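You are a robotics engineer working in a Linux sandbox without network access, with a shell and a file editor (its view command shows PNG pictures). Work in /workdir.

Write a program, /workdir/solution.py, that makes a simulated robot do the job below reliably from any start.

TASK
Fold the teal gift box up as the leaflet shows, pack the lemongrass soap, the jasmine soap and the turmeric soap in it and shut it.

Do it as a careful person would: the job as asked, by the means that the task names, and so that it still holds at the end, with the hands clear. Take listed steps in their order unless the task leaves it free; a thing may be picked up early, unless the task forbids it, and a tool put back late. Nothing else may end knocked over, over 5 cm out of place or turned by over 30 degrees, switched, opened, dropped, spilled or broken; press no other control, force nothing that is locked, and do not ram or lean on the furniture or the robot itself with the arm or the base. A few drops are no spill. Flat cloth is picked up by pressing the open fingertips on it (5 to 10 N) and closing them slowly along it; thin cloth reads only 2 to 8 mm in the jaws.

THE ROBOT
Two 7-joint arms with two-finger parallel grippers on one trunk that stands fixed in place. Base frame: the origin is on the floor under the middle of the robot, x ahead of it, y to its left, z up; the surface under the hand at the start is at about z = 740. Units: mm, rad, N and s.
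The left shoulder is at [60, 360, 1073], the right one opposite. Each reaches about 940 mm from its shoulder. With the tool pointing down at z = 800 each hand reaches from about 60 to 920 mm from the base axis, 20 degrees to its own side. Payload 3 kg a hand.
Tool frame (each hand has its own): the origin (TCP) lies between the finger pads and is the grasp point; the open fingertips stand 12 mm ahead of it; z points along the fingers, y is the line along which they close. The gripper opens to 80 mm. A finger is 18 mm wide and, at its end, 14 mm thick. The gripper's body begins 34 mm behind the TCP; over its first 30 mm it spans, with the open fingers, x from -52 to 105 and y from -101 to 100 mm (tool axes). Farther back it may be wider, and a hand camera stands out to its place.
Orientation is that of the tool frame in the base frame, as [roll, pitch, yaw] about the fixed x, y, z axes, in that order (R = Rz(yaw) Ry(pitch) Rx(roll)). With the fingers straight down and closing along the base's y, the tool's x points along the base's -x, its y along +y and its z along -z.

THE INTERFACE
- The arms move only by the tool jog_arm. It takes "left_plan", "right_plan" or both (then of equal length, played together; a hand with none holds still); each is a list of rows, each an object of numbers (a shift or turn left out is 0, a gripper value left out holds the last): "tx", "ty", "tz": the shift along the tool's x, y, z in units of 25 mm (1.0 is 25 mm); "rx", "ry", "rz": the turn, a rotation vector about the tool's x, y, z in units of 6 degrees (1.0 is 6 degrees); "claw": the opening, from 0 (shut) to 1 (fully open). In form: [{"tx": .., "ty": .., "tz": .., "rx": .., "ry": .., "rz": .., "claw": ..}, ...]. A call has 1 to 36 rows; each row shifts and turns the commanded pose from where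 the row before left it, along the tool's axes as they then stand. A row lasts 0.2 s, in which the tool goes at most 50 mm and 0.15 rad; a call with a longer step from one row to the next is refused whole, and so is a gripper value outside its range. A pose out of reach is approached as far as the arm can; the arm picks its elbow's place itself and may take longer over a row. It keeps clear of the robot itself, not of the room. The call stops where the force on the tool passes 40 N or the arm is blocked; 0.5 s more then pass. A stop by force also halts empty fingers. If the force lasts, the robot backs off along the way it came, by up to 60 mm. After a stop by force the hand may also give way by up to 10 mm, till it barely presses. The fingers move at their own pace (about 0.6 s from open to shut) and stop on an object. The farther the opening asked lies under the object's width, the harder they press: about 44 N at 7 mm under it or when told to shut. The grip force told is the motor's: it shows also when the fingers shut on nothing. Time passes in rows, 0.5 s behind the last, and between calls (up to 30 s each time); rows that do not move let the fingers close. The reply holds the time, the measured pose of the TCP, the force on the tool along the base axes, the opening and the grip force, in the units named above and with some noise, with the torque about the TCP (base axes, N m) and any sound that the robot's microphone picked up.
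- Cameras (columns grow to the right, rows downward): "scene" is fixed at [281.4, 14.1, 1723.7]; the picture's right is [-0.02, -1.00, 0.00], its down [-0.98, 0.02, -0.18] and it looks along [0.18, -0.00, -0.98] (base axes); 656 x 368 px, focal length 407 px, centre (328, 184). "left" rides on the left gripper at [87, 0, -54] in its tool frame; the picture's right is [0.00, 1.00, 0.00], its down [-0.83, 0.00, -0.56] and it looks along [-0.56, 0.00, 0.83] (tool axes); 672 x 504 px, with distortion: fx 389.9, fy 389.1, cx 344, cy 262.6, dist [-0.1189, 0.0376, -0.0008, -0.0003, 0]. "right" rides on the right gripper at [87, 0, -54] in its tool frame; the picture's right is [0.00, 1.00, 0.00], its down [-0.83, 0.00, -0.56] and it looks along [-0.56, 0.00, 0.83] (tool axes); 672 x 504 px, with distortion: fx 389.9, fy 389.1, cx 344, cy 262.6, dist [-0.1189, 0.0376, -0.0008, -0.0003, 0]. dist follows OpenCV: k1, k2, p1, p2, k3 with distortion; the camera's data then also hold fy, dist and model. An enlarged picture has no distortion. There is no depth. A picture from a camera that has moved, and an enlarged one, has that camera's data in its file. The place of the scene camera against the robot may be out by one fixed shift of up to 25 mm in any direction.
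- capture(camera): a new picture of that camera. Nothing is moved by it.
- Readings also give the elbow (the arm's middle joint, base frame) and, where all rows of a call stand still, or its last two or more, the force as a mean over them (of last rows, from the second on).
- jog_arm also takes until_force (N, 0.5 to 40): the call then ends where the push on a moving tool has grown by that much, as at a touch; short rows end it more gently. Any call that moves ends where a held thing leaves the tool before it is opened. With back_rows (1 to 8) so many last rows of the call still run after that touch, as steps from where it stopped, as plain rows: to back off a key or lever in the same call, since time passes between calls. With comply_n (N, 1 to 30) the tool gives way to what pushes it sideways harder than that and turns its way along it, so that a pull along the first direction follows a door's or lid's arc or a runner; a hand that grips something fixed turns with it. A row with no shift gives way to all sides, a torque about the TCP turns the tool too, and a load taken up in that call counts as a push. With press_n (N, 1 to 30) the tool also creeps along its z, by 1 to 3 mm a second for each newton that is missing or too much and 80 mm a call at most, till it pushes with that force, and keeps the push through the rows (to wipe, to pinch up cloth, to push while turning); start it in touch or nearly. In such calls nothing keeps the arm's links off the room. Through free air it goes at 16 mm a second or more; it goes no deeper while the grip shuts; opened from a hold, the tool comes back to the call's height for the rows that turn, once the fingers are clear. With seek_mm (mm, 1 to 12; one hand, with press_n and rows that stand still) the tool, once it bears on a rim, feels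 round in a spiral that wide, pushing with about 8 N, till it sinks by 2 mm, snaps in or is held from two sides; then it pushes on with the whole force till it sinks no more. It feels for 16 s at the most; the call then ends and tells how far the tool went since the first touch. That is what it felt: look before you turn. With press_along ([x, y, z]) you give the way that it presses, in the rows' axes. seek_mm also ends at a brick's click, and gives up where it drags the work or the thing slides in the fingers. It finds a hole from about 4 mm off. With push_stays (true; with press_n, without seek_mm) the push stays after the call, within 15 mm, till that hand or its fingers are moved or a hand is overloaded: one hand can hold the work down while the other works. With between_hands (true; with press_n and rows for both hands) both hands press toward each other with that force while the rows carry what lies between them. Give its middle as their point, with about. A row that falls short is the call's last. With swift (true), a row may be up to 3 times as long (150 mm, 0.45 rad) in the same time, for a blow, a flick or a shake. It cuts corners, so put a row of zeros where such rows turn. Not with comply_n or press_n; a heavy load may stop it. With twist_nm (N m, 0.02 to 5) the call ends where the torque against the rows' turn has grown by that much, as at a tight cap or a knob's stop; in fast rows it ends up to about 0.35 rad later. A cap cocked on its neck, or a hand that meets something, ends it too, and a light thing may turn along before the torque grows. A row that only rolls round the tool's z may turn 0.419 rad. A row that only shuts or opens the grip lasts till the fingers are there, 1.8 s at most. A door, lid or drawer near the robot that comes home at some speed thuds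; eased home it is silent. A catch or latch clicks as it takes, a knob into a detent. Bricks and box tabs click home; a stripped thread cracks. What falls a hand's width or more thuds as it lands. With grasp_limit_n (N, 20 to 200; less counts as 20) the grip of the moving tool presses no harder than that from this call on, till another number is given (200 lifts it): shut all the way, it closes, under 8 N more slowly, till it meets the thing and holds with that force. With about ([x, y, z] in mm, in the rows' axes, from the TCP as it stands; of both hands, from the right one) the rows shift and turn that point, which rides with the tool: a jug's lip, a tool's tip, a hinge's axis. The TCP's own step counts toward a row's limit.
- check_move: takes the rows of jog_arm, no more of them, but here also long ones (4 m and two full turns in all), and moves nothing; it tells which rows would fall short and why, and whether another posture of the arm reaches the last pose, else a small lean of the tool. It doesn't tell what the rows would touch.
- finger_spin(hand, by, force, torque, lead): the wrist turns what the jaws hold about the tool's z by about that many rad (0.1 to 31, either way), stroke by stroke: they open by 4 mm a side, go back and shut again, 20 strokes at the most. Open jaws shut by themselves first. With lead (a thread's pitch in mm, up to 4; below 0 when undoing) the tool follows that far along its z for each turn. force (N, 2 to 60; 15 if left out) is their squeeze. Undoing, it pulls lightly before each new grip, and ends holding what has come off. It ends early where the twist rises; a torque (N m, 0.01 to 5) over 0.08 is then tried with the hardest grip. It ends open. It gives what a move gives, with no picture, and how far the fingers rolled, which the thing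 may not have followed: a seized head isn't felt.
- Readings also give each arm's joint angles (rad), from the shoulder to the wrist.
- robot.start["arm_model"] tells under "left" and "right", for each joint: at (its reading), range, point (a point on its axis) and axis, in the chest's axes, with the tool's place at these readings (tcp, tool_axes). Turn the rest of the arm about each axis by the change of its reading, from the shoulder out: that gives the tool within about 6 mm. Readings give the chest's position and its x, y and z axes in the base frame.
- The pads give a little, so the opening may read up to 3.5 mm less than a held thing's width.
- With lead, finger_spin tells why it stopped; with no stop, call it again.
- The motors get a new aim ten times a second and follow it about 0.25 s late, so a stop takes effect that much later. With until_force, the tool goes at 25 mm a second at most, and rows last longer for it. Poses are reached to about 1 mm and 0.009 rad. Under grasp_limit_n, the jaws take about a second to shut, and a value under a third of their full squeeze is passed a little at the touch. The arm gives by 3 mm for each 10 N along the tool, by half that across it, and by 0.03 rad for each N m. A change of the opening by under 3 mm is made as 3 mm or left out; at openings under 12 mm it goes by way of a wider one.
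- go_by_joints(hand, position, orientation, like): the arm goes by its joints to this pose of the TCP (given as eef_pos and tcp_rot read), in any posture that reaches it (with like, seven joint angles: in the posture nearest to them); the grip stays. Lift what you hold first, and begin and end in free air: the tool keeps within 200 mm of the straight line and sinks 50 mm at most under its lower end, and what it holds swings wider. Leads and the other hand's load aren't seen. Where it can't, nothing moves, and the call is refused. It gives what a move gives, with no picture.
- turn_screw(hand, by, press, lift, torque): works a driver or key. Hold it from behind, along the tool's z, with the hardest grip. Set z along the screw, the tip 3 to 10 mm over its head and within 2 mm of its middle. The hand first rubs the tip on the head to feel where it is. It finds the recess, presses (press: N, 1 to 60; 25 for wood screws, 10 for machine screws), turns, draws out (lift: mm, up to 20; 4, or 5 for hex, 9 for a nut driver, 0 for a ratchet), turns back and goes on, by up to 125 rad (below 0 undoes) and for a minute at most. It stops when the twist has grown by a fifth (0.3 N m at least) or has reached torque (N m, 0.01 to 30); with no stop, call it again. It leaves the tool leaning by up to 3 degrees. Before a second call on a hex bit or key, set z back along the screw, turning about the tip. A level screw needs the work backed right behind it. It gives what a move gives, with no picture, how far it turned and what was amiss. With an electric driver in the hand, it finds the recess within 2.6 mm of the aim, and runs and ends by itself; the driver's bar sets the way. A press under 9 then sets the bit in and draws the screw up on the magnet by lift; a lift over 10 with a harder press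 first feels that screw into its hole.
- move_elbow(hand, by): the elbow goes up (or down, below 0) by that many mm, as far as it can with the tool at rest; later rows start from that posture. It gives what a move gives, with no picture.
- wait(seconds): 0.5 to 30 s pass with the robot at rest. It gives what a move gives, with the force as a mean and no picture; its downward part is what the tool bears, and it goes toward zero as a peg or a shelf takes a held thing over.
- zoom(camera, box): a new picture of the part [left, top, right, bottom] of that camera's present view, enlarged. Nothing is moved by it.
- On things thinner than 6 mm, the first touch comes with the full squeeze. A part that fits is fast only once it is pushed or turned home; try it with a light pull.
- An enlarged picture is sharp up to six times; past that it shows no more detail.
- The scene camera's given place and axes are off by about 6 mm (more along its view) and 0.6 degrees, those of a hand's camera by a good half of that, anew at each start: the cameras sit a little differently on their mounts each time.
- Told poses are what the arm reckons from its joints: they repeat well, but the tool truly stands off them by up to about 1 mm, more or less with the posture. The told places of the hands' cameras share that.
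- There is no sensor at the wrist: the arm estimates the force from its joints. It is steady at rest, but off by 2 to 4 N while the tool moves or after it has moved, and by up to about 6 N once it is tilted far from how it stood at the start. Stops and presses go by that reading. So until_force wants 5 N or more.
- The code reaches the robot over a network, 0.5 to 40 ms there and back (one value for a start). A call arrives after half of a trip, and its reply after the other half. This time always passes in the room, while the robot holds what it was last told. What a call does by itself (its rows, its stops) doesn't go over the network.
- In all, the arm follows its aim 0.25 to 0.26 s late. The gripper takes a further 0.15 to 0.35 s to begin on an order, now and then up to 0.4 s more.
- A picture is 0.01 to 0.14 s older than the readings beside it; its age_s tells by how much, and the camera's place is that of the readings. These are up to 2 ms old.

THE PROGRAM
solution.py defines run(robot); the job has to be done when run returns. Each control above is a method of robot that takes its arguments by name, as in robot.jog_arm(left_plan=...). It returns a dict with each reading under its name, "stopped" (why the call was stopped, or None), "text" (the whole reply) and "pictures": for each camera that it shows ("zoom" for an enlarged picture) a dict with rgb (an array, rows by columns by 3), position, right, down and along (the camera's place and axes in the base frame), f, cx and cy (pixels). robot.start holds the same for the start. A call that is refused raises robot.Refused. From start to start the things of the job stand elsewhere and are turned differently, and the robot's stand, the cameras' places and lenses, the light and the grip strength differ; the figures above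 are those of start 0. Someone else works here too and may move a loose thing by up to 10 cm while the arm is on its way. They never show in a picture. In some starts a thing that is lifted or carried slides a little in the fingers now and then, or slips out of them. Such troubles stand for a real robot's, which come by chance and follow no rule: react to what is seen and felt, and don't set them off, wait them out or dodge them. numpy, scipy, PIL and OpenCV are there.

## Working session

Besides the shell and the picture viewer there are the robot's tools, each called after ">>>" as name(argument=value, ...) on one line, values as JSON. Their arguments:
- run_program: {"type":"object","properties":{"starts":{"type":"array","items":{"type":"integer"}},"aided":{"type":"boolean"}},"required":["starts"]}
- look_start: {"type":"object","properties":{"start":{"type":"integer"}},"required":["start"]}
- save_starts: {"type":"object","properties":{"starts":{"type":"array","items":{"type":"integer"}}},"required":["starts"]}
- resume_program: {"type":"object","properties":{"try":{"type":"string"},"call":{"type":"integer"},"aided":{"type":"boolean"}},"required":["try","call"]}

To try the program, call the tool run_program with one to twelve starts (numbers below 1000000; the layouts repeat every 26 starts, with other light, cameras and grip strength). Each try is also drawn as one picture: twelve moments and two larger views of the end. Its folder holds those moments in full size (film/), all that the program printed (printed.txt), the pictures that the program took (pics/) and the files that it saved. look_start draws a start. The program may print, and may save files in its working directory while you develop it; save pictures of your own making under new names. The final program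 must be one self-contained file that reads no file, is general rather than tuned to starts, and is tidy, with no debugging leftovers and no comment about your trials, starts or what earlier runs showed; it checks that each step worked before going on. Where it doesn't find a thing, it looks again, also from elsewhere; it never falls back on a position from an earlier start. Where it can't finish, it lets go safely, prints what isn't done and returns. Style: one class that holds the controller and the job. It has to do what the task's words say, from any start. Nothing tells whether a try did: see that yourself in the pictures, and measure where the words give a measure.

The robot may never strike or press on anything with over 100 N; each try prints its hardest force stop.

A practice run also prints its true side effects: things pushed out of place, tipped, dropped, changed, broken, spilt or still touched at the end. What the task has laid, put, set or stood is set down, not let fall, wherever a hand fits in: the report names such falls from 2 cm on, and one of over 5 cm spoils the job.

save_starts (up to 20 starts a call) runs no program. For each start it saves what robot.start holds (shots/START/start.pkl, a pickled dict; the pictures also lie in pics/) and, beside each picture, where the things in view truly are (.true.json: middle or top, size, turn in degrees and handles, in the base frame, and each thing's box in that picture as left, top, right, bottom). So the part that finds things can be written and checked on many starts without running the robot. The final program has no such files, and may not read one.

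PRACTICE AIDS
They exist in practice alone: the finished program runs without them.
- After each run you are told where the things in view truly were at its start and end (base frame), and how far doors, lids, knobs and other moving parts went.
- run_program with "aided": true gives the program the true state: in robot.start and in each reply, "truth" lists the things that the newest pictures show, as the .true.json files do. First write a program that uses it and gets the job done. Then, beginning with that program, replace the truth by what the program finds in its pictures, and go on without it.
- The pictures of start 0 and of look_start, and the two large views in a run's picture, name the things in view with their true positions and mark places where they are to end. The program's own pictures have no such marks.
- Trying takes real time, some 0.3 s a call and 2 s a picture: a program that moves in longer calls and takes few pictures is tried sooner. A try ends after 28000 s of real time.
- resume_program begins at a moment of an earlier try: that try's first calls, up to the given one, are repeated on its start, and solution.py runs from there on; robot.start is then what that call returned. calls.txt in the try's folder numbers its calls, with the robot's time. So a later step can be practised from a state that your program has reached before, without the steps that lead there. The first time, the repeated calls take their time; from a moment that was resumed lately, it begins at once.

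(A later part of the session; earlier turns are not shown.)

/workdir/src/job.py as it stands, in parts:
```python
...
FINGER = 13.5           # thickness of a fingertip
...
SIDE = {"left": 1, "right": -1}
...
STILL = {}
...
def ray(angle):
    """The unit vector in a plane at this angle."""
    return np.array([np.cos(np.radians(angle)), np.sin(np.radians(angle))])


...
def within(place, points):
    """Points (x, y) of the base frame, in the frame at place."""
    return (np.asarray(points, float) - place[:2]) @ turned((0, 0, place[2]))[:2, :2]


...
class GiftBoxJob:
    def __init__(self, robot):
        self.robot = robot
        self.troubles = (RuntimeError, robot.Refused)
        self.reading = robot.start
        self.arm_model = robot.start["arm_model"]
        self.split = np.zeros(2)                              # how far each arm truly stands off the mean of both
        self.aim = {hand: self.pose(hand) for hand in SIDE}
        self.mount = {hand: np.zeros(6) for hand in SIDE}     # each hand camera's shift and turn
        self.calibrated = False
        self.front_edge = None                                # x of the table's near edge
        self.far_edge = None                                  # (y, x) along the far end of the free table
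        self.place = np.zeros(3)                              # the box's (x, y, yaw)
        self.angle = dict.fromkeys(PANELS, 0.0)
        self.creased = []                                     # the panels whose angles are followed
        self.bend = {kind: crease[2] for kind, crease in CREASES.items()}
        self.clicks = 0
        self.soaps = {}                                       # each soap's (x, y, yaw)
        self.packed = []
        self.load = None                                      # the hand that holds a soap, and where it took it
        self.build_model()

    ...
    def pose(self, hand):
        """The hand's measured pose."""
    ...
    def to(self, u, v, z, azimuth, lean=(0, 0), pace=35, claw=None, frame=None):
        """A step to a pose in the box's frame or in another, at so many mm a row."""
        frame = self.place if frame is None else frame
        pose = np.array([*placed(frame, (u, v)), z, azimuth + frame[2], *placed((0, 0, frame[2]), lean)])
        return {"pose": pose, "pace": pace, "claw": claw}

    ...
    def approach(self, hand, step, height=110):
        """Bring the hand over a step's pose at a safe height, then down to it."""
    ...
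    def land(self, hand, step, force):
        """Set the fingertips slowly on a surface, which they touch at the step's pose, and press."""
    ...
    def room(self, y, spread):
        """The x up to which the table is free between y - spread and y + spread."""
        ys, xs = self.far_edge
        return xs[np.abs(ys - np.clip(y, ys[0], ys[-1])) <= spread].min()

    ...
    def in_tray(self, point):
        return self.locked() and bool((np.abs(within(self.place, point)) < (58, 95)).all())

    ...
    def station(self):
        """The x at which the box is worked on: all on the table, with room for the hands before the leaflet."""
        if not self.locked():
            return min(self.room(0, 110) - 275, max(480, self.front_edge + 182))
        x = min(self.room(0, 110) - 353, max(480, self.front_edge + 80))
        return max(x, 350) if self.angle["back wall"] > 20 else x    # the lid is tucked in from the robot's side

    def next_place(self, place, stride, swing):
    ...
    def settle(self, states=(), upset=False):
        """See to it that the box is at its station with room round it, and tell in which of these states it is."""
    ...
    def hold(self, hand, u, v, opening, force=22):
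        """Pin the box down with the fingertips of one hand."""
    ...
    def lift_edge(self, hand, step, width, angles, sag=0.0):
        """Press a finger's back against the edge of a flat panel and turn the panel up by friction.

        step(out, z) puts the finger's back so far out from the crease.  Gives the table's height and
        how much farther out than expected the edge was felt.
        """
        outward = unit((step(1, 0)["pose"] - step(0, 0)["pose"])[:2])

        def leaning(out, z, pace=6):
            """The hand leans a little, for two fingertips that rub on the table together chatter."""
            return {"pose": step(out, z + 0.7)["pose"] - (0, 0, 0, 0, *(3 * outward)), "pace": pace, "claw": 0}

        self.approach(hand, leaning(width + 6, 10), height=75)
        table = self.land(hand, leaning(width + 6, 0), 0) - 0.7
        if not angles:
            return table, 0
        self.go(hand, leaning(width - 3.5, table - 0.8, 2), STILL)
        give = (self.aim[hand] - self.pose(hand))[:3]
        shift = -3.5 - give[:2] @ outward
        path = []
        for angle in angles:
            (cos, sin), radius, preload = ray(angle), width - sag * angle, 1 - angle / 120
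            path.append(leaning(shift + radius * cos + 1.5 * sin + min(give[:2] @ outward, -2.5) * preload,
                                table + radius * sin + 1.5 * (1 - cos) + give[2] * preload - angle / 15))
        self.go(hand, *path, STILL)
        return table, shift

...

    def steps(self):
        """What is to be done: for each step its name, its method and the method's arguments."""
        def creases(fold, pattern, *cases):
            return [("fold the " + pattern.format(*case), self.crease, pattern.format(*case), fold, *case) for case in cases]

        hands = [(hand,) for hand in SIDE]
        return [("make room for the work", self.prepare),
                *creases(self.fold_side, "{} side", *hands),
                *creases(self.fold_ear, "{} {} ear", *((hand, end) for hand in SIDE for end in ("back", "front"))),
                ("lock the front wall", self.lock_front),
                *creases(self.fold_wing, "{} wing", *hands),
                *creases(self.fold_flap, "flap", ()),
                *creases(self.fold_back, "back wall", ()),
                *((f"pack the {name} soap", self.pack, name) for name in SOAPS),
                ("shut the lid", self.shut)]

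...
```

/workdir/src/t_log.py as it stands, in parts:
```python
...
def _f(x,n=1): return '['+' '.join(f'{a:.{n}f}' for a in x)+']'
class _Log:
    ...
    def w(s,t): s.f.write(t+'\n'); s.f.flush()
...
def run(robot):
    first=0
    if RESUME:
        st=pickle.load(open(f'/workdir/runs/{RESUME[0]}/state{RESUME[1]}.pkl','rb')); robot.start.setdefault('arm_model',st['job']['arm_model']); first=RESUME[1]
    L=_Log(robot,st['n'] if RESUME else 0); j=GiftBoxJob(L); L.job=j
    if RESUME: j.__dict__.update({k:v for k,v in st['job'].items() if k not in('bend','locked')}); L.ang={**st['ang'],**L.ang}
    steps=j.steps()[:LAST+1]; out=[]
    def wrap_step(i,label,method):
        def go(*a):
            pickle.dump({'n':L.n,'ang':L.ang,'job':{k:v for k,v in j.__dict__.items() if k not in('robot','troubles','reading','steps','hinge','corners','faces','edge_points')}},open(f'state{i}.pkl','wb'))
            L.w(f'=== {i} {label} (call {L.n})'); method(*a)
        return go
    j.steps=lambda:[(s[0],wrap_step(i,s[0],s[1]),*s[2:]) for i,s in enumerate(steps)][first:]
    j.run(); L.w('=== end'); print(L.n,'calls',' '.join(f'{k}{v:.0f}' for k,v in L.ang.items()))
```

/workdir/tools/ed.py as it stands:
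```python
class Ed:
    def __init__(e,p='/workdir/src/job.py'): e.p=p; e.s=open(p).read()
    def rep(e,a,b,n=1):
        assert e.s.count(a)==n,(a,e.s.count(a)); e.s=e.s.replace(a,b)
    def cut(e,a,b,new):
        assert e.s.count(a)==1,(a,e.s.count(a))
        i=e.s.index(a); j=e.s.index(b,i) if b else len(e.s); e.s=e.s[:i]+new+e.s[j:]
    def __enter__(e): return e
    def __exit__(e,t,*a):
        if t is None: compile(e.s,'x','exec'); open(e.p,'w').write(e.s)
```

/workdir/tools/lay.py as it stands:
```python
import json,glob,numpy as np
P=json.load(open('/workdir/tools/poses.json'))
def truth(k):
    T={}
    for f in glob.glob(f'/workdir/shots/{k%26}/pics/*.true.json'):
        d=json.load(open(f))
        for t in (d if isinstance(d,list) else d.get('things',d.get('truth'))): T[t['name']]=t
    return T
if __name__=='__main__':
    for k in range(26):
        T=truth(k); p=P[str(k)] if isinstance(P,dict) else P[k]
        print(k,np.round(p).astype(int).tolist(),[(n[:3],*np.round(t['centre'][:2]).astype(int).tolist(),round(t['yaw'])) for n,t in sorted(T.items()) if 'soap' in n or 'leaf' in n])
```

```bash
cd /workdir; grep "passed its limit" runs/06[2-9]*/log.txt runs/07*/log.txt | sed -e 's/runs\///; s/\/log.txt:/ /' | awk '{printf "%s %s %s ", $1,$2,$4; match($0,/row [0-9]+ \([a-z]+/); printf "%s ", substr($0,RSTART,RLENGTH); match($0,/limit at [0-9]+/); print substr($0,RSTART,RLENGTH)}'; sed -n 296,306p runs/070_start31/log.txt | cut -c1-200; grep -h -A2 "land.*lift_edge" runs/069_start31/log.txt | cut -c1-160 | head -8
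```

```text
062_start10 111 slide_box:820<arrange:844 row 18 (left limit at 40
063_start5 65 slide_box:823<arrange:847 row 13 (right limit at 40
063_start5 243 fold_front:983<lock_front:1039 row 5 (right limit at 40
064_start10 455 grasp:729<place_soap:1065 row 5 (left limit at 40
067_start22 425 close_lid:1157<shut:1173 row 9 (right limit at 47
067_start22 497 close_lid:1157<shut:1173 row 11 (right limit at 42
067_start24 84 slide_box:854<arrange:878 row 6 (left limit at 40
067_start24 312 drag_box:866<arrange:878 row 8 (right limit at 40
067_start5 233 fold_ear:984<crease:1065 row 9 (right limit at 40
068_start5 96 slide_box:859<arrange:883 row 21 (left limit at 40
069_start31 97 slide_box:865<arrange:889 row 16 (left limit at 40
069_start31 310 fold_ear:995<crease:1078 row 9 (left limit at 40
069_start31 677 approach:224<grasp:749 row 17 (left limit at 89
069_start39 365 approach:229<lift_edge:939 row 5 (right limit at 40
069_start45 356 approach:229<lift_edge:939 row 5 (right limit at 40
070_start31 97 slide_box:880<arrange:904 row 21 (left limit at 40
070_start31 215 lift_edge:958<fold_up:985 row 4 (left limit at 46
070_start31 245 lift_edge:958<fold_up:985 row 4 (left limit at 41
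070_start31 275 lift_edge:958<fold_up:985 row 5 (left limit at 42
301 636s slide_box:880<arrange:904 L[-3.8 86.0 4.5]a88 F[4 -1 10] w12/0 s42y439 R[-11.2 -38.9 4.6]a-91 F[5 -8 9] w12/1 s39y423 err[7.3 -22.2 1.8] 
302 638s slide_box:881<arrange:904 L[-4.6 87.4 90.3]a88 F[2 2 -0] w12/0 s42y467 R[-13.7 -36.5 90.2]a-91 F[-2 0 -4] w12/0 s40y454 err[8.3 -23.4 2.2] 
303 640s stand_back:292<overview:565 L[1.3 65.2 270.0]a88 F[3 2 -0] w12/0 s49y524 R[-2.8 -58.7 269.8]a-91 F[1 -2 -1] w12/0 s47y517 err[-0.5 -1.6 -0.3] 
304 644s set_elbow:273<stand_back:294 L[1.3 65.3 270.8]a89 F[3 3 -1] w12/0 s-0y358 R[-2.6 -58.4 269.8]a-91 F[-1 -0 -2] w12/0 s47y517 err[-0.5 -1.6 -0.3] 
305 649s set_elbow:273<stand_back:294 L[0.6 65.3 270.5]a89 F[1 2 -0] w12/0 s-0y358 R[-3.1 -59.0 270.5]a-92 F[0 -1 -2] w12/0 s-0y358 err[-0.5 -1.6 -0.3] 
306 651s stand_back:295<overview:565 L[157.3 200.4 400.4]a90 F[3 3 -2] w80/0 s0y338 R[157.5 -200.6 399.9]a-90 F[0 0 -0] w80/0 s0y338 err[-0.3 -1.6 -0.2] 
   fit [307, 308] True [(437, 439), (356, 362)] [393.7 1.8 0.3] err[0.4 0.2 0.1] sp[0.6 0.5] LS-0/0
309 654s approach:223<stand_by:285 L[30.8 125.0 179.8]a90 F[3 1 1] w80/0 s-0y334 err[0.2 0.2 -0.0] 
310 655s rise:218<set_elbow:261 L[30.4 125.1 270.4]a90 F[1 1 -0] w80/0 s-0y364 err[0.2 0.2 -0.0] 
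311 660s set_elbow:273<stand_by:286 L[31.1 125.1 270.4]a90 F[1 3 -1] w80/0 s46y535 R[155.4 -202.8 399.9]a-90 F[-1 -2 -2] w80/0 s0y338 err[0.2 0.2 -0.0] 
312 661s stand_by:288<settle:918 L[30.8 124.5 180.5]a90 F[2 1 -0] w80/0 s42y510 err[0.2 0.2 -0.0] 
227 460s land:236<lift_edge:940 L[-22.5 155.5 0.8]a180 F[1 2 4] w0/24 s20y381 err[-0.4 -0.2 0.3] 
228 462s lift_edge:943<fold_up:970 L[-22.5 149.4 0.7]a180 F[1 11 5] w0/23 s20y378 err[-0.4 -0.2 0.3] 
229 465s lift_edge:951<fold_up:970 L[-23.0 142.2 22.6]a180 F[2 12 2] w0/23 s20y380 err[-0.4 -0.2 0.2] LS34
--
245 510s land:236<lift_edge:940 R[-21.7 -155.1 0.6]a-180 F[1 -4 3] w0/24 s20y382 err[-0.7 -0.2 0.1] 
246 511s lift_edge:943<fold_up:970 R[-22.3 -149.0 0.7]a-180 F[0 -12 6] w0/24 s20y379 err[-0.7 -0.2 0.1] 
247 514s lift_edge:951<fold_up:970 R[-22.1 -141.9 22.6]a-180 F[-2 -12 -2] w0/23 s19y377 err[-0.7 -0.3 0.1] RS34
--
```

```bash
cd /workdir; sed -n 268,345p runs/070_start31/log.txt | cut -c1-170 | grep -v "stand_back\|set_elbow\|soap \|rise:"; echo; grep -h -A1 " land.*<lift_edge" runs/06[7-9]*/log.txt runs/07*/log.txt | grep -v "^--" | awk '{print $3,$4,$5,$6,$7,$8,$9,$10}' | paste - - | awk '{print $2,$3,$4,"|",$5,$6,$7,$8,"|",$10,$11,$12,$13,$14,$15}' | sort | awk 'NR%3==0'
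```

```text
275 573s lift_edge:958<fold_up:985 L[-22.2 151.5 1.2]a182 F[0 7 -2] w8/4 s21y376 err[-0.7 2.5 -0.2]  !! ['stopped in row 5 (left hand): the force on the tool passed its l
276 578s let_go:313<crease:1093 R[28.5 -49.2 180.1]a-88 F[-0 -4 -3] w80/0 s43y487 err[-1.2 4.5 -0.4] 
277 584s let_go:313<crease:1093 L[-22.3 149.7 178.9]a182 F[3 2 -2] w80/0 s26y466 err[-2.3 9.2 -0.9] 
   LET GO
   fit [282, 283, 285, 286] True [(741, 749), (606, 623)] [403.0 -21.5 2.5] err[0.3 0.4 -0.0] sp[0.5 0.4] LS-0/0
   read LS 0/0.5
   fit [282, 283, 285, 286] True [(740, 749), (605, 622)] [403.0 -21.6 2.5] err[0.3 0.3 -0.0] sp[0.5 0.4] LS-0/0
287 605s approach:223<stand_by:285 L[35.0 123.0 180.2]a90 F[1 2 0] w80/0 s1y326 err[0.4 0.3 -0.0] 
290 612s stand_by:288<slide_box:872 L[34.7 123.5 180.0]a90 F[2 3 1] w80/0 s42y494 err[0.4 0.3 -0.0] 
291 614s approach:223<stand_by:285 R[24.2 -126.2 180.8]a-90 F[-0 -1 -0] w80/0 s-0y338 err[0.3 0.3 -0.1] 
294 621s stand_by:288<slide_box:872 R[24.4 -126.2 180.7]a-90 F[-1 -2 -2] w80/0 s40y514 err[0.3 0.3 -0.1] 
295 623s slide_box:875<arrange:904 L[1.1 61.4 169.6]a91 F[2 3 -1] w80/0 s46y481 R[-1.3 -61.9 170.1]a-88 F[-1 -1 -2] w80/0 s43y503 err[0.3 0.2 -0.1] 
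   fit [296, 297] True [(319, 327), (146, 152)] [401.9 -21.8 2.4] err[-0.8 0.1 -0.1] sp[0.4 0.6] LS-0/0
298 625s slide_box:877<arrange:904 L[1.1 62.0 50.3]a91 F[1 1 -0] w12/0 s43y439 R[-1.7 -61.7 50.1]a-88 F[1 -2 -2] w12/0 s40y458 err[-0.8 0.1 -0.1] 
299 629s land:235<slide_box:879 L[2.1 62.0 4.5]a91 F[1 3 12] w11/0 s42y422 err[-0.8 0.2 -0.1] 
300 634s land:235<slide_box:879 R[-0.8 -61.5 4.6]a-88 F[-2 -4 9] w11/0 s39y441 err[-0.9 0.2 -0.1] 
301 636s slide_box:880<arrange:904 L[-3.8 86.0 4.5]a88 F[4 -1 10] w12/0 s42y439 R[-11.2 -38.9 4.6]a-91 F[5 -8 9] w12/1 s39y423 err[7.3 -22.2 1.8] 
302 638s slide_box:881<arrange:904 L[-4.6 87.4 90.3]a88 F[2 2 -0] w12/0 s42y467 R[-13.7 -36.5 90.2]a-91 F[-2 0 -4] w12/0 s40y454 err[8.3 -23.4 2.2] 
   fit [307, 308] True [(437, 439), (356, 362)] [393.7 1.8 0.3] err[0.4 0.2 0.1] sp[0.6 0.5] LS-0/0
309 654s approach:223<stand_by:285 L[30.8 125.0 179.8]a90 F[3 1 1] w80/0 s-0y334 err[0.2 0.2 -0.0] 
312 661s stand_by:288<settle:918 L[30.8 124.5 180.5]a90 F[2 1 -0] w80/0 s42y510 err[0.2 0.2 -0.0] 
313 663s approach:223<stand_by:285 R[29.2 -125.1 180.1]a-90 F[1 -2 1] w80/0 s-0y333 err[0.3 0.2 0.1] 
316 670s stand_by:288<settle:918 R[29.4 -124.8 179.8]a-90 F[1 -1 0] w80/0 s42y508 err[0.3 0.2 0.1] 
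   fit [317, 318] True [(330, 332), (185, 187)] [393.5 1.5 0.3] err[0.0 -0.1 0.1] sp[0.4 0.4] LS-0/0
   read LS 0/0.5
   fit [317, 318] True [(331, 332), (185, 187)] [393.5 1.5 0.3] err[0.1 -0.1 0.1] sp[0.4 0.3] LS-0/0
319 672s approach:223<hold:938 R[27.6 -51.1 109.7]a-90 F[-1 -3 -0] w80/0 s42y458 err[0.0 -0.1 0.1] 
320 674s approach:228<hold:938 R[27.6 -50.1 74.8]a-90 F[-0 -2 -0] w80/0 s41y445 err[0.0 -0.1 0.1] 
   fit [321, 322] True [(249, 250), (133, 134)] [393.2 1.7 0.3] err[-0.2 0.1 0.1] sp[0.2 0.5] LS-0/0
323 679s land:235<hold:940 R[27.8 -49.5 3.7]a-90 F[-1 -5 20] w80/0 s41y424 err[-0.3 -0.0 0.0] 
324 682s approach:223<lift_edge:954 L[-21.6 154.5 75.3]a180 F[3 2 1] w0/24 s15y384 err[-0.3 -0.0 0.0] 
325 683s approach:228<lift_edge:954 L[-22.3 154.8 10.5]a180 F[2 2 1] w0/23 s19y383 err[-0.3 -0.0 0.0] 
326 686s land:235<lift_edge:955 L[-22.3 154.8 0.4]a180 F[3 1 3] w0/24 s20y382 err[-0.3 -0.0 0.0] 
327 688s lift_edge:958<fold_up:985 L[-22.7 148.7 0.6]a180 F[2 14 6] w0/23 s21y382 err[-0.5 0.0 -0.0] 
328 691s lift_edge:966<fold_up:985 L[-22.7 141.8 22.4]a180 F[2 13 2] w0/23 s20y380 err[-0.4 0.1 -0.1] LS34
329 693s fold_up:986<fold_side:994 L[-22.3 153.5 2.1]a180 F[2 2 1] w0/24 s20y388 err[-0.4 0.1 -0.1] LS12
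330 699s fold_up:987<fold_side:994 L[-21.8 86.6 17.4]a180 F[1 11 14] w0/24 s23y364 err[-0.4 0.1 -0.0] LFE-22 LS145 LBE-22
331 707s fold_up:988<fold_side:994 L[-21.8 85.8 16.2]a180 F[2 7 11] w0/23 s23y364 R[28.1 -49.6 3.7]a-90 F[0 -5 20] w80/0 s41y424 err[-0.4 0.1 -0.0] LFE-40 LS149 LBE-40
332 710s fold_up:989<fold_side:994 L[-21.6 134.3 60.5]a180 F[3 0 -0] w0/24 s18y388 err[-0.4 0.1 -0.1] LFE-19 LS88 LBE-19
333 715s approach:223<stand_by:285 L[31.0 124.9 180.8]a90 F[2 2 -1] w80/0 s45y521 err[-0.5 0.0 -0.2] 
334 718s approach:223<stand_by:285 R[28.6 -124.8 180.1]a-90 F[-1 0 -3] w80/0 s41y506 err[-0.4 0.1 -0.1] 
   fit [335, 336] True [(289, 308), (168, 176)] [393.9 1.9 0.4] err[0.3 0.4 -0.1] sp[0.2 0.1] LS89/88
   read LS 90/88.0
   fit [335, 336] True [(288, 308), (169, 177)] [393.9 1.9 0.4] err[0.3 0.4 -0.1] sp[0.2 0.0] LS89/88
=== 2 fold the right side (call 336)
337 720s approach:223<hold:938 L[27.7 50.0 110.8]a90 F[1 4 1] w80/0 s44y467 err[0.3 0.3 -0.0] 
338 722s approach:228<hold:938 L[28.1 49.7 75.5]a90 F[2 2 1] w80/0 s43y455 err[0.3 0.3 -0.0] 
   fit [339, 340] True [(248, 276), (123, 131)] [393.4 2.0 0.4] err[-0.2 0.4 -0.0] sp[0.6 0.1] LS89/88
341 727s land:235<hold:940 L[28.2 50.6 3.7]a90 F[2 6 20] w80/0 s43y434 err[-0.2 0.4 -0.0] 
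342 730s approach:223<lift_edge:954 R[-22.5 -154.2 75.1]a-180 F[1 -1 -0] w0/24 s15y384 err[-0.2 0.4 -0.1] 
343 731s approach:228<lift_edge:954 R[-22.7 -154.7 10.6]a-180 F[1 -0 1] w0/23 s19y381 err[-0.2 0.5 -0.1] 
344 734s land:235<lift_edge:955 R[-22.7 -155.0 0.6]a-180 F[1 2 3] w0/23 s20y380 err[-0.2 0.5 -0.1] 
345 736s lift_edge:958<fold_up:985 R[-22.5 -149.2 0.6]a-180 F[1 -12 5] w0/24 s20y377 err[-0.2 0.5 -0.1] 
346 739s lift_edge:966<fold_up:985 R[-22.8 -141.9 22.2]a-180 F[-0 -13 -0] w0/23 s20y379 err[-0.1 0.4 -0.0] RS34
347 741s fold_up:986<fold_side:994 R[-22.6 -154.4 1.1]a-180 F[-1 -1 0] w0/23 s20y386 err[-0.3 0.3 0.0] RS12
348 747s fold_up:987<fold_side:994 R[-22.3 -87.0 17.2]a-179 F[-3 -9 15] w0/24 s23y362 err[-0.2 0.4 0.1] RFE-23 RS145 RBE-23
349 755s fold_up:988<fold_side:994 L[28.4 50.6 3.7]a90 F[3 6 20] w80/0 s43y434 R[-22.3 -85.7 15.8]a-179 F[-2 -5 10] w0/23 s23y362 err[-0.2 0.4 0.1] RFE-44 RS150 RBE-44
350 758s fold_up:989<fold_side:994 R[-22.5 -134.9 60.0]a-180 F[2 0 -1] w0/23 s18y386 err[-0.2 0.4 0.1] RFE-21 RS88 RBE-21

L[-21.9 154.9 0.5]a180 | F[-1 0 4] w0/29 | L[-22.0 148.6 0.3]a180 F[-3 10 7]
L[-22.1 155.1 0.5]a180 | F[0 0 4] w0/24 | L[-22.0 148.9 0.5]a180 F[-3 11 8]
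L[-22.3 154.4 0.5]a181 | F[1 3 7] w0/23 | L[-22.1 153.3 1.3]a181 F[3 1 0]
L[-22.3 155.9 0.7]a180 | F[1 2 4] w0/20 | L[-22.2 148.5 0.8]a180 F[-1 10 6]
L[-22.4 155.6 0.6]a180 | F[0 1 2] w0/27 | L[-22.6 148.5 0.7]a180 F[-2 10 6]
L[-22.5 155.5 0.8]a180 | F[1 2 4] w0/24 | L[-22.5 149.4 0.7]a180 F[1 11 5]
L[167.4 142.4 0.9]a180 | F[1 0 6] w0/20 | L[167.7 135.8 0.7]a180 F[-1 8 6]
L[167.6 141.7 0.5]a179 | F[-3 2 4] w0/29 | L[167.9 135.8 0.7]a180 F[-1 9 6]
L[167.7 142.3 1.1]a180 | F[0 5 7] w0/23 | L[168.0 135.7 0.9]a180 F[2 13 7]
L[167.9 142.5 0.3]a180 | F[-1 2 2] w0/21 | L[168.0 136.8 0.3]a180 F[-1 10 4]
L[168.0 142.7 0.5]a180 | F[-3 0 5] w0/24 | L[167.9 135.8 0.7]a180 F[-2 10 7]
R[-165.9 -57.5 3.6]a-89 | F[-2 0 13] w0/28 | R[-182.2 -59.0 9.6]a-89 F[2 0 1]
R[-166.3 -58.2 0.3]a-90 | F[-0 -1 -3] w0/29 | R[-160.7 -57.8 0.4]a-90 F[-11 0 2]
R[-166.5 -58.3 0.5]a-90 | F[-1 -3 6] w0/29 | R[-159.6 -58.6 0.6]a-90 F[-9 -4 5]
R[-166.8 -57.9 0.8]a-89 | F[0 1 3] w0/24 | R[-161.1 -58.1 0.8]a-89 F[-12 -1 5]
R[-167.0 -58.0 0.4]a-90 | F[-0 -1 2] w0/20 | R[-159.8 -58.0 0.5]a-90 F[-6 -0 3]
R[-167.1 -57.8 0.4]a-90 | F[1 0 0] w0/19 | R[-159.4 -58.3 0.5]a-90 F[-7 -2 3]
R[-167.5 -58.1 0.3]a-90 | F[1 -2 2] w0/26 | R[-161.0 -57.9 0.4]a-90 F[-7 -3 4]
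R[-21.7 -155.1 0.6]a-180 | F[1 -4 3] w0/24 | R[-22.3 -149.0 0.7]a-180 F[0 -12 6]
R[-22.0 -155.2 0.2]a-180 | F[0 -0 1] w0/29 | R[-22.1 -148.9 0.4]a-180 F[-2 -10 4]
R[-22.2 -155.0 0.7]a-180 | F[-5 -1 8] w0/25 | R[-22.0 -148.3 0.7]a-180 F[-4 -8 9]
R[-22.4 -154.8 0.5]a-179 | F[0 -1 -0] w0/20 | R[-22.3 -148.8 0.3]a-179 F[-3 -10 3]
R[-22.6 -155.1 0.6]a-179 | F[-0 1 2] w0/23 | R[-22.4 -148.5 0.5]a-179 F[-2 -7 5]
R[167.6 -141.7 0.5]a-180 | F[-3 0 2] w0/19 | R[168.0 -135.4 0.5]a-180 F[-3 -9 4]
R[167.9 -141.4 0.8]a-180 | F[2 -0 9] w0/29 | R[168.1 -136.9 0.8]a-181 F[0 -14 12]
R[167.9 -142.2 0.5]a-181 | F[-2 0 2] w0/19 | R[167.7 -134.8 0.5]a-181 F[-2 -6 3]
R[168.1 -141.4 0.6]a-180 | F[-1 -0 4] w0/24 | R[167.6 -135.4 0.6]a-181 F[-3 -9 4]
R[168.3 -142.1 1.0]a-181 | F[-3 1 6] w0/24 | R[168.6 -136.0 1.1]a-181 F[-4 -8 7]
R[261.9 -25.5 0.6]a-90 | F[2 -2 1] w0/21 | R[255.5 -26.0 0.5]a-90 F[7 -1 2]
R[262.2 -25.5 1.0]a-90 | F[0 1 4] w0/20 | R[256.0 -26.7 1.0]a-90 F[11 1 1]
R[262.4 -25.9 0.9]a-90 | F[-4 -0 4] w0/28 | R[255.3 -27.3 0.8]a-90 F[6 2 2]
R[262.5 -26.2 0.1]a-90 | F[-1 -0 3] w0/29 | R[255.1 -26.9 0.1]a-91 F[6 1 1]
R[263.0 -26.7 0.2]a-90 | F[-0 0 3] w0/29 | R[255.0 -27.0 0.0]a-90 F[6 -0 1]
R[263.6 -26.1 2.7]a-90 | F[-6 -1 7] w0/19 | R[256.9 -28.2 2.1]a-90 F[7 -1 -1]
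```

```bash
cd /workdir; grep "=== [12] " runs/070_start31/log.txt; cat tools/build.py; cat > src/t_exp.py <<'E'
RESUME=('070_start31',1)
def _exp(j):
    hand='left'; j.hold('right',28,-50,80)
    def step(out,z,lean=3,pace=6):
        s=j.to(-22,96.5+out+FINGER,z+0.7*lean/3,180)
        return {'pose':s['pose']-(0,0,0,0,*(lean*ray(90+j.place[2]))),'pace':pace,'claw':0}
    j.approach(hand,step(45,10),height=75)
    for name,dz,pace,lean in (('as is',-0.8,2,3),('light',0.0,2,3),('over',0.5,2,3),('slow',-0.8,0.7,3),('lean5',-0.8,2,5)):
        out=[]
        for k in range(6):
            j.go(hand,step(45,10,lean),STILL,STILL,STILL)
            table=j.land(hand,step(45,0,lean),0)-0.7*lean/3
            stop=j.go(hand,step(45,table+dz,lean),step(35.5,table+dz,lean,pace),STILL,may_stop=True)
            p=j.pose(hand); out.append(('STOP'+stop.split('limit at ')[-1][:2] if stop else '')+f" v{within(j.place,p[:2])[1]:.1f} z{p[2]:.1f} F{j.reading['left_wrist_force'][1]:.0f},{j.reading['left_wrist_force'][2]:.0f}")
            j.go(hand,step(45,3,lean),may_stop=True)
        print(name,' |'.join(out))
GiftBoxJob.steps=lambda j:[('x',lambda:0),('exp',lambda:_exp(j))]
E
./py tools/build.py t_log.py t_exp.py
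```

```text
=== 1 fold the left side (call 206)
=== 2 fold the right side (call 336)
import sys
s=open('/workdir/src/job.py').read()
for f in sys.argv[1:]: s+='\n\n'+open('/workdir/src/'+f).read()
open('/workdir/solution.py','w').write(s); compile(s,'solution.py','exec')
```

>>> resume_program(try="070_start31", call=206, aided=true)

```text
start 31: the program ran to its end; ended at 669 s after 127 calls; force stops 3, the hardest at 49 N; side effects: gift box is still touched; gift box back is still touched; picture: runs/071_start31/film.png
truly, at the start (base frame, mm): teal gift box middle [438.0, -41.0, 741.0], turned 103.0 degrees; lemongrass soap middle [280.0, 259.0, 752.0], turned -59.0 degrees; teal gift box inside top [436.0, -41.0, 743.0], turned 103.0 degrees; jasmine soap middle [513.0, 263.0, 752.0], turned -29.0 degrees; turmeric soap middle [488.0, -206.0, 752.0], turned 71.0 degrees; teal gift box left front ear middle [545.0, -135.0, 741.0], turned to 0.0 degrees (shut 90.0, open 0.0); teal gift box left side middle [465.0, -154.0, 741.0], turned to 0.0 degrees (shut 90.0, open 0.0); teal gift box right front ear middle [492.0, 91.0, 741.0], turned to 0.0 degrees (shut 90.0, open 0.0); teal gift box wall top middle [539.0, -17.0, 741.0], turned to -0.0 degrees (shut 90.0, open 0.0); teal gift box left back ear middle [386.0, -172.0, 741.0], turned to 0.0 degrees (shut 90.0, open 0.0); teal gift box inner wall middle [561.0, -12.0, 741.0], turned to 0.0 degrees (shut 90.0, open 0.0); leaflet middle [777.0, 7.0, 873.0], turned -99.0 degrees; teal gift box front wall middle [517.0, -22.0, 741.0], turned to -0.0 degrees (shut 90.0, open 0.0); teal gift box right side middle [412.0, 72.0, 741.0], turned to 0.0 degrees (shut 90.0, open 0.0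); teal gift box back wall middle [359.0, -59.0, 741.0], turned to -0.0 degrees (shut 90.0, open 0.0); teal gift box right back ear middle [333.0, 54.0, 741.0], turned to 0.0 degrees (shut 90.0, open 0.0)
truly, at the end (base frame, mm): teal gift box middle [401.0, -5.0, 741.0], turned -89.0 degrees; teal gift box inside top [403.0, -5.0, 743.0], turned -89.0 degrees; jasmine soap middle [513.0, 263.0, 752.0], turned -29.0 degrees; turmeric soap middle [492.0, -298.0, 752.0], turned 71.0 degrees; teal gift box left side middle [399.0, 111.0, 742.0], turned to 0.0 degrees (shut 90.0, open 0.0); teal gift box left front ear middle [317.0, 109.0, 742.0], turned to 0.0 degrees (shut 90.0, open 0.0); teal gift box back wall middle [482.0, -4.0, 741.0], turned to -0.0 degrees (shut 90.0, open 0.0); teal gift box right side middle [403.0, -122.0, 742.0], turned to 0.1 degrees (shut 90.0, open 0.0); teal gift box right back ear middle [483.0, -120.0, 742.0], turned to 0.1 degrees (shut 90.0, open 0.0); teal gift box left back ear middle [480.0, 112.0, 742.0], turned to 0.1 degrees (shut 90.0, open 0.0); teal gift box front wall middle [320.0, -7.0, 742.0], turned to 0.0 degrees (shut 90.0, open 0.0); teal gift box right front ear middle [320.0, -123.0, 742.0], turned to 0.1 degrees (shut 90.0, open 0.0); teal gift box wall top middle [297.0, -7.0, 742.0], turned to -0.0 degrees (shut 90.0, open 0.0); teal gift box lid middle [558.0, -3.0, 742.0], turned to 0.0 degrees (shut 90.0, open 0.0); teal gift box right lid wing middle [562.0, -109.0, 742.0], turned to 0.1 degrees (shut 90.0, open 0.0); teal gift box inner wall middle [274.0, -7.0, 742.0], turned to -0.0 degrees (shut 90.0, open 0.0)
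truly, parts that move: teal gift box left front ear turns from 90 (shut) to 0 (open) degrees: 0 at the start, 0 to 0 on the way, 0 at the end; teal gift box left side turns from 90 (shut) to 0 (open) degrees: 0 at the start, 0 to 0.7 on the way, 0 at the end; teal gift box right front ear turns from 90 (shut) to 0 (open) degrees: 0 at the start, 0 to 0.1 on the way, 0.1 at the end; teal gift box wall top turns from 90 (shut) to 0 (open) degrees: -0 at the start, -0 to -0 on the way, -0 at the end; teal gift box left back ear turns from 90 (shut) to 0 (open) degrees: 0 at the start, 0 to 0.1 on the way, 0.1 at the end; teal gift box inner wall turns from 90 (shut) to 0 (open) degrees: 0 at the start, 0 to 0 on the way, -0 at the end; teal gift box front wall turns from 90 (shut) to 0 (open) degrees: -0 at the start, -0 to 0.1 on the way, 0 at the end; teal gift box right side turns from 90 (shut) to 0 (open) degrees: 0 at the start, 0 to 0.1 on the way, 0.1 at the end
as is  v149.1 z0.5 F12,9 | v149.1 z0.7 F12,4 | v149.3 z0.6 F12,6 | v149.3 z0.5 F11,6 | v149.4 z0.6 F11,6 | v149.4 z0.6 F12,6
light  v149.7 z0.4 F12,5 | v149.5 z0.6 F12,6 | v149.7 z0.6 F12,6 | v149.7 z0.8 F10,5 | v149.7 z0.7 F11,4 | v149.9 z0.6 F9,4
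over  v149.7 z0.6 F10,2 | v149.6 z0.7 F9,1 | v149.8 z0.5 F8,3 | v150.1 z0.5 F9,3 | v149.8 z0.6 F8,4 | v149.8 z0.5 F6,4
slow STOP49 v154.6 z2.1 F2,0 | v146.2 z0.6 F11,12 |STOP47 v146.8 z0.6 F3,-1 | v146.0 z0.6 F5,4 | v147.3 z0.6 F9,9 | v148.9 z0.4 F14,12
lean5  v146.2 z1.2 F9,12 | v147.1 z1.1 F11,11 | v145.1 z1.4 F8,9 | v144.8 z1.2 F8,8 | v144.4 z1.1 F11,7 | v145.1 z1.5 F10,7
The box is folded, packed and shut.
333 calls LFE0 LS0 RFE0 WT-0 LBE0 IW-0 FW0 RS0 BW-0 RBE0 LID0 RW0 FL0 LW0
```

```bash
cd /workdir; cat > /tmp/e2.py <<'E'
from ed import Ed
with Ed() as e:
    e.rep('''        self.go(hand, leaning(width - 3.5, table - 0.8, 2), STILL)
''','''        self.go(hand, leaning(width + 6, table + 0.6), leaning(width - 1.5, table + 0.6, 2), leaning(width - 3.5, table - 0.8, 1.5),
                STILL)
''')
    e.rep('''        x = min(self.room(0, 110) - 353, max(480, self.front_edge + 80))
        return max(x, 350) if self.angle["back wall"] > 20 else x    # the lid is tucked in from the robot's side
''','''        return max(self.nearest, min(self.room(0, 110) - 353, max(480, self.front_edge + 80)))
''')
    e.rep('''        self.place = np.zeros(3)                              # the box's (x, y, yaw)
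''','''        self.nearest = 0                                      # the least x at which the box can be worked on
        self.place = np.zeros(3)                              # the box's (x, y, yaw)
''')
    e.rep('''    def steps(self):
''','''    def free_front(self):
        """The lid is worked on with a hand between the box and the robot."""
        self.nearest = 350
        self.settle()

    def steps(self):
''')
    e.rep('''                *creases(self.fold_back, "back wall", ()),
''','''                ("make room for the lid", self.free_front),
                *creases(self.fold_back, "back wall", ()),
''')
with Ed('src/t_log.py') as e:
    e.rep("first=RESUME[1]","first=RESUME[-1]")
E
./py /tmp/e2.py; grep "===" runs/070_start39/log.txt | tail -6
cat > src/t_exp.py <<'E'
RESUME=('070_start39',12,13); LAST=13
DROPS=[104]
_carry=GiftBoxJob.carry
def carry(j,hand,*steps):
    if DROPS and len(steps)==1 and abs(within(j.place,steps[0]['pose'][:2])[1])<60 and not j.in_tray(j.aim[hand][:2]):
        v=DROPS.pop(0); j.go(hand,j.to(7,v*SIDE[hand],61,90*SIDE[hand],pace=25),{'claw':80},STILL,STILL,may_stop=True)
        j.robot.w('   DROP '+str(j.robot.soap)); raise RuntimeError('dropped')
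    _carry(j,hand,*steps)
GiftBoxJob.carry=carry
_fs=GiftBoxJob.find_soap
def fs(j,views,n,near=None):
    r=_fs(j,views,n,near); t=j.robot.soap.get(n); j.robot.w(f"      share {getattr(j,'share',0):.2f} true uv {_f(within(j.place,t['centre'][:2]))} z{t['centre'][2]-740:.0f} yaw{t['yaw']} tilt{t.get('tilt')}"); return r
GiftBoxJob.find_soap=fs
E
./py tools/build.py t_log.py t_exp.py
```

```text
=== 11 fold the back wall (call 375)
=== 12 pack the lemongrass soap (call 390)
=== 13 pack the jasmine soap (call 420)
=== 14 pack the turmeric soap (call 450)
=== 15 shut the lid (call 480)
=== end
```

>>> resume_program(try="070_start39", call=390, aided=true)

```text
start 39: the program ran to its end; ended at 1079 s after 133 calls; force stops 0; side effects: lemongrass soap was let fall 4 cm into its place; picture: runs/072_start39/film.png
truly, at the start (base frame, mm): teal gift box middle [440.0, 145.0, 741.0], turned -76.0 degrees; lemongrass soap middle [572.0, 351.0, 752.0], turned -97.0 degrees; teal gift box inside top [441.0, 146.0, 743.0], turned -76.0 degrees; jasmine soap middle [361.0, 428.0, 752.0], turned 30.0 degrees; turmeric soap middle [552.0, -146.0, 752.0], turned -90.0 degrees; leaflet middle [802.0, 17.0, 873.0], turned -92.0 degrees; teal gift box right lid wing middle [620.0, 81.0, 741.0], turned to 0.0 degrees (shut 90.0, open 0.0); teal gift box right back ear middle [546.0, 52.0, 741.0], turned to 0.0 degrees (shut 90.0, open 0.0); teal gift box right side middle [468.0, 33.0, 741.0], turned to 0.0 degrees (shut 90.0, open 0.0); teal gift box lid middle [592.0, 183.0, 741.0], turned to -0.0 degrees (shut 90.0, open 0.0); teal gift box back wall middle [518.0, 165.0, 741.0], turned to -0.0 degrees (shut 90.0, open 0.0); teal gift box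 lid flap middle [662.0, 200.0, 741.0], turned to 0.0 degrees (shut 90.0, open 0.0); teal gift box right front ear middle [388.0, 13.0, 741.0], turned to 0.0 degrees (shut 90.0, open 0.0); teal gift box left back ear middle [490.0, 277.0, 741.0], turned to 0.0 degrees (shut 90.0, open 0.0); teal gift box left side middle [412.0, 258.0, 741.0], turned to 0.0 degrees (shut 90.0, open 0.0); teal gift box left lid wing middle [569.0, 287.0, 741.0], turned to 0.0 degrees (shut 90.0, open 0.0)
truly, at the end (base frame, mm): teal gift box middle [356.0, 1.0, 741.0], turned -91.0 degrees; lemongrass soap middle [365.0, 119.0, 762.0], turned -91.0 degrees; teal gift box inside top [357.0, 1.0, 743.0], turned -91.0 degrees; jasmine soap middle [399.0, 420.0, 752.0], turned 30.0 degrees; turmeric soap middle [539.0, -280.0, 752.0], turned -91.0 degrees; teal gift box lid flap middle [520.0, -2.0, 866.0], turned to 52.6 degrees (shut 90.0, open 0.0); teal gift box right lid wing middle [473.0, -93.0, 822.0], turned to 89.5 degrees (shut 90.0, open 0.0); teal gift box left lid wing middle [477.0, 90.0, 822.0], turned to 95.2 degrees (shut 90.0, open 0.0); leaflet middle [802.0, 17.0, 873.0], turned -92.0 degrees
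truly, parts that move: teal gift box right lid wing turns from 90 (shut) to 0 (open) degrees: 0 at the start, 0 to 158.7 on the way, 89.5 at the end; teal gift box right back ear turns from 90 (shut) to 0 (open) degrees: 0 at the start, -36 to 145.6 on the way, 85.6 at the end; teal gift box right side turns from 90 (shut) to 0 (open) degrees: 0 at the start, 0 to 148.3 on the way, 88.7 at the end; teal gift box lid turns from 90 (shut) to 0 (open) degrees: -0 at the start, -0 to 4.6 on the way, 0.2 at the end; teal gift box back wall turns from 90 (shut) to 0 (open) degrees: -0 at the start, -0.2 to 87.8 on the way, 46 at the end; teal gift box lid flap turns from 90 (shut) to 0 (open) degrees: 0 at the start, 0 to 95.6 on the way, 52.6 at the end; teal gift box right front ear turns from 90 (shut) to 0 (open) degrees: 0 at the start, -36.1 to 145.2 on the way, 89.5 at the end; teal gift box left back ear turns from 90 (shut) to 0 (open) degrees: 0 at the start, -38.5 to 145.7 on the way, 85.7 at the end
Trying again: dropped
While arranging things: the lemongrass soap and the turmeric soap cannot be found
While arranging things: the lemongrass soap cannot be found
While arranging things: the lemongrass soap and the turmeric soap cannot be found
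While arranging things: the lemongrass soap and the turmeric soap cannot be found
While arranging things: the lemongrass soap and the turmeric soap cannot be found
Giving up: the box cannot be brought to where it is worked on. Not done: pack the lemongrass soap
523 calls RW90 RBE86 RS89 LID0 BW46 FL53 RFE90 LBE86 LS89 LW95 FW89 WT87 LFE90 IW92
```

```bash
cd /workdir; grep "DROP\|soap \|share\|CLUTT" runs/072_start39/log.txt | cut -c1-420 | head -40; cat /tmp/v1.py; ls runs/072_start39/pics | head -30 | tr '\n' ' '
```

```text
=== 13 pack the lemongrass soap (call 390)
   soap lemongrass [399] True [539.0 379.0 -7.5] err[-0.0 -1.0 -0.5] z12
      share 0.77 true uv [176.6 382.4] z12 yaw-97.0 tilt0
   DROP {'lemongrass': {'name': 'lemongrass soap', 'centre': [365.0, 119.0, 762.0], 'size': [44.0, 68.0, 24.0], 'yaw': -91.0, 'tilt': 90, 'foot_top_z': [740.0, 784.0]}, 'jasmine': {'name': 'jasmine soap', 'centre': [399.0, 420.0, 752.0], 'size': [44.0, 68.0, 24.0], 'yaw': 30.0, 'tilt': 0, 'foot_top_z': [740.0, 764.0]}, 'turmeric': {'name': 'turmeric soap', 'centre': [539.0, -280.0, 752.0], 'size': [44.0, 68.0, 24.0],
   CLUTTERED
   soap lemongrass [423, 424, 426, 427] False 
      share 0.12 true uv [8.5 118.2] z22 yaw-91.0 tilt90
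   soap jasmine [423, 424, 426, 427] True [397.6 420.4 121.3] err[-1.4 0.4 1.3] z12
      share 0.78 true uv [36.1 419.8] z12 yaw30.0 tilt0
   soap turmeric [423, 424, 426, 427] True [538.6 -280.4 179.2] err[-0.4 -0.4 0.2] z12
      share 0.77 true uv [190.9 -277.1] z12 yaw-91.0 tilt0
   soap lemongrass [429, 430, 432, 433] False 
      share 0.21 true uv [8.0 118.5] z22 yaw-91.0 tilt90
   soap jasmine [429, 430, 432, 433] True [397.9 419.4 119.7] err[-1.1 -0.6 -0.3] z12
      share 0.86 true uv [35.9 420.2] z12 yaw30.0 tilt0
   soap turmeric [429, 430, 432, 433] True [537.6 -281.1 -1.2] err[-1.4 -1.1 -0.2] z12
      share 0.70 true uv [190.1 -276.8] z12 yaw-91.0 tilt0
   soap lemongrass [435, 436, 438, 439] False 
      share 0.15 true uv [8.9 118.3] z22 yaw-91.0 tilt90
   soap jasmine [435, 436, 438, 439] True [396.1 420.6 122.0] err[-2.9 0.6 2.0] z12
      share 0.65 true uv [37.5 419.8] z12 yaw30.0 tilt0
   soap turmeric [435, 436, 438, 439] False 
      share -0.04 true uv [190.1 -277.5] z12 yaw-91.0 tilt0
   soap lemongrass [443, 444, 446, 447] False 
      share 0.13 true uv [8.8 118.4] z22 yaw-91.0 tilt90
   soap jasmine [443, 444, 446, 447] True [396.4 419.7 121.3] err[-2.6 -0.3 1.3] z12
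      share 0.76 true uv [36.8 420.0] z12 yaw30.0 tilt0
   soap turmeric [443, 444, 446, 447] False 
      share -0.15 true uv [190.8 -277.0] z12 yaw-91.0 tilt0
   soap lemongrass [449, 450, 452, 453] False 
      share 0.21 true uv [8.2 118.4] z22 yaw-91.0 tilt90
   soap jasmine [449, 450, 452, 453] True [397.9 419.3 119.5] err[-1.1 -0.7 -0.5] z12
      share 0.86 true uv [36.2 420.0] z12 yaw30.0 tilt0
   soap turmeric [449, 450, 452, 453] True [537.3 -281.0 -1.5] err[-1.7 -1.0 -0.5] z12
      share 0.70 true uv [190.1 -277.1] z12 yaw-91.0 tilt0
   soap lemongrass [455, 456, 458, 459] False 
      share 0.14 true uv [8.8 118.1] z22 yaw-91.0 tilt90
   soap jasmine [455, 456, 458, 459] True [395.5 420.8 124.9] err[-3.5 0.8 4.9] z12
      share 0.67 true uv [37.1 419.7] z12 yaw30.0 tilt0
   soap turmeric [455, 456, 458, 459] True [538.3 -280.6 -0.8] err[-0.7 -0.6 0.2] z12
import off,sys,numpy as np,cv2
run=sys.argv[1]; ns=list(map(int,sys.argv[2:]))
j=off.make(int(run.split('start')[1]))
import pickle
rows=[]
for n in ns:
    rec=pickle.load(open(f'/workdir/runs/{run}/views/{n}.pkl','rb'))[3:]
    j.mount=rec[6]; j.place=rec[3]; j.angle=rec[4]
    v=off.load(j,run,[n])[0]
    rows.append(np.vstack([off.draw(j,v),off.kindimg(v['kind'])]))
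cv2.imwrite('/tmp/v.png',np.hstack(rows))
444_right.json 444_right.png 453_left.json 453_left.png 458_left.json 458_left.png 459_right.json 459_right.png 472_left.json 472_left.png 473_right.json 473_right.png 478_left.json 478_left.png 479_right.json 479_right.png 481_left.json 481_left.png 482_right.json 482_right.png 484_left.json 484_left.png 485_right.json 485_right.png 487_left.json 487_left.png 488_right.json 488_right.png 490_left.json 490_left.png 
```

```bash
cd /workdir; cat tools/off.py | head -70; ls runs/072_start39/pics | grep png | tr '\n' ' '; ls runs/072_start39/views | sort -n | tr '\n' ' '
```

```text
"""offline harness: a GiftBoxJob without robot, fed with pickled views"""
import sys,pickle,numpy as np,cv2,importlib.util,time
sys.path.insert(0,'/workdir/tools'); sys.path.insert(0,'/workdir/src')
import job as J
from lay import truth,P
class Fake:
    Refused=RuntimeError
    def __init__(s,k): s.start=pickle.load(open(f'/workdir/shots/{k%26}/start.pkl','rb'))
def make(k): return J.GiftBoxJob(Fake(k))
def views(j,recs):
    out=[]
    for v,pose,w in recs:
        v=dict(v); j.sort_pixels(v,pose,w); out.append(v)
    return out
PAL=np.uint8([(60,110,160),(140,140,0),(255,255,255),(0,200,0),(0,128,255),(30,30,30),(128,0,128)])
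def kindimg(k): return PAL[k]
def draw(j,v,place=None,angle=None,scale=1):
    im=cv2.resize(v['rgb'][...,::-1].copy(),None,fx=scale,fy=scale,interpolation=cv2.INTER_CUBIC)
    place=j.place if place is None else place; angle=j.angle if angle is None else angle
    for (n,c),ax,o in zip(j.corners.items(),*j.panel_poses(place,angle)):
        p=(j.project(v,c[len(c)//2:]@ax.T+o)+.5)*scale-.5; cv2.polylines(im,[np.int32(p*16)],True,(0,0,255),1,cv2.LINE_AA,4)
    return im
import os,glob
from PIL import Image
def load(j,run,ns):
    """views number ns of a run; each has ['rec']=(tp,ang,soap,place,angle,creased,mount)"""
    alln=sorted(int(f[:-4]) for f in os.listdir(f'/workdir/runs/{run}/views')); pics=sorted(p for p in glob.glob(f'/workdir/runs/{run}/pics/*.png') if not os.path.basename(p).startswith('000'))
    pics=pics[len(pics)-len(alln):]
    out=[]
    for n in ns:
        v,pose,w,*rec=pickle.load(open(f'/workdir/runs/{run}/views/{n}.pkl','rb'))
        v['rgb']=np.array(Image.open(pics[alln.index(n)]).convert('RGB')); j.sort_pixels(v,pose,w); v['rec']=rec; out.append(v)
    return out
def nums(run): return sorted(int(f[:-4]) for f in os.listdir(f'/workdir/runs/{run}/views'))
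def err(j,tp): return np.r_[J.within(tp,j.place[:2]),J.wrap(j.place[2]-tp[2])].round(1)
444_right.png 453_left.png 458_left.png 459_right.png 472_left.png 473_right.png 478_left.png 479_right.png 481_left.png 482_right.png 484_left.png 485_right.png 487_left.png 488_right.png 490_left.png 491_right.png 494_left.png 495_right.png 499_left.png 500_right.png 502_left.png 503_right.png 505_left.png 506_right.png 508_left.png 509_right.png 511_left.png 512_right.png 514_left.png 515_right.png 519_left.png 520_right.png 522_left.png 523_right.png 525_left.png 526_right.png 528_left.png 529_right.png 531_left.png 532_right.png 534_left.png 535_right.png 540_left.png 541_right.png 543_left.png 544_right.png 546_left.png 547_right.png 549_left.png 550_right.png 552_left.png 553_right.png 555_left.png 556_right.png 560_left.png 561_right.png 563_left.png 564_right.png 566_left.png 567_right.png 569_left.png 570_right.png 572_left.png 573_right.png 575_left.png 576_right.png 399.pkl 404.pkl 405.pkl 417.pkl 418.pkl 423.pkl 424.pkl 426.pkl 427.pkl 429.pkl 430.pkl 432.pkl 433.pkl 435.pkl 436.pkl 438.pkl 439.pkl 443.pkl 444.pkl 446.pkl 447.pkl 449.pkl 450.pkl 452.pkl 453.pkl 455.pkl 456.pkl 458.pkl 459.pkl 463.pkl 464.pkl 466.pkl 467.pkl 469.pkl 470.pkl 472.pkl 473.pkl 475.pkl 476.pkl 478.pkl 479.pkl 483.pkl 484.pkl 486.pkl 487.pkl 489.pkl 490.pkl 492.pkl 493.pkl 495.pkl 496.pkl 498.pkl 499.pkl 503.pkl 504.pkl 506.pkl 507.pkl 509.pkl 510.pkl 512.pkl 513.pkl 515.pkl 516.pkl 518.pkl 519.pkl 
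```

```bash
cd /workdir; ./py /tmp/v1.py 072_start39 417 432 436 439; ./py -c "
import cv2; im=cv2.imread('/tmp/v.png'); cv2.imwrite('/tmp/v.png',cv2.resize(im,None,fx=0.72,fy=0.72,interpolation=cv2.INTER_AREA))"
```

```text
(no output)
```

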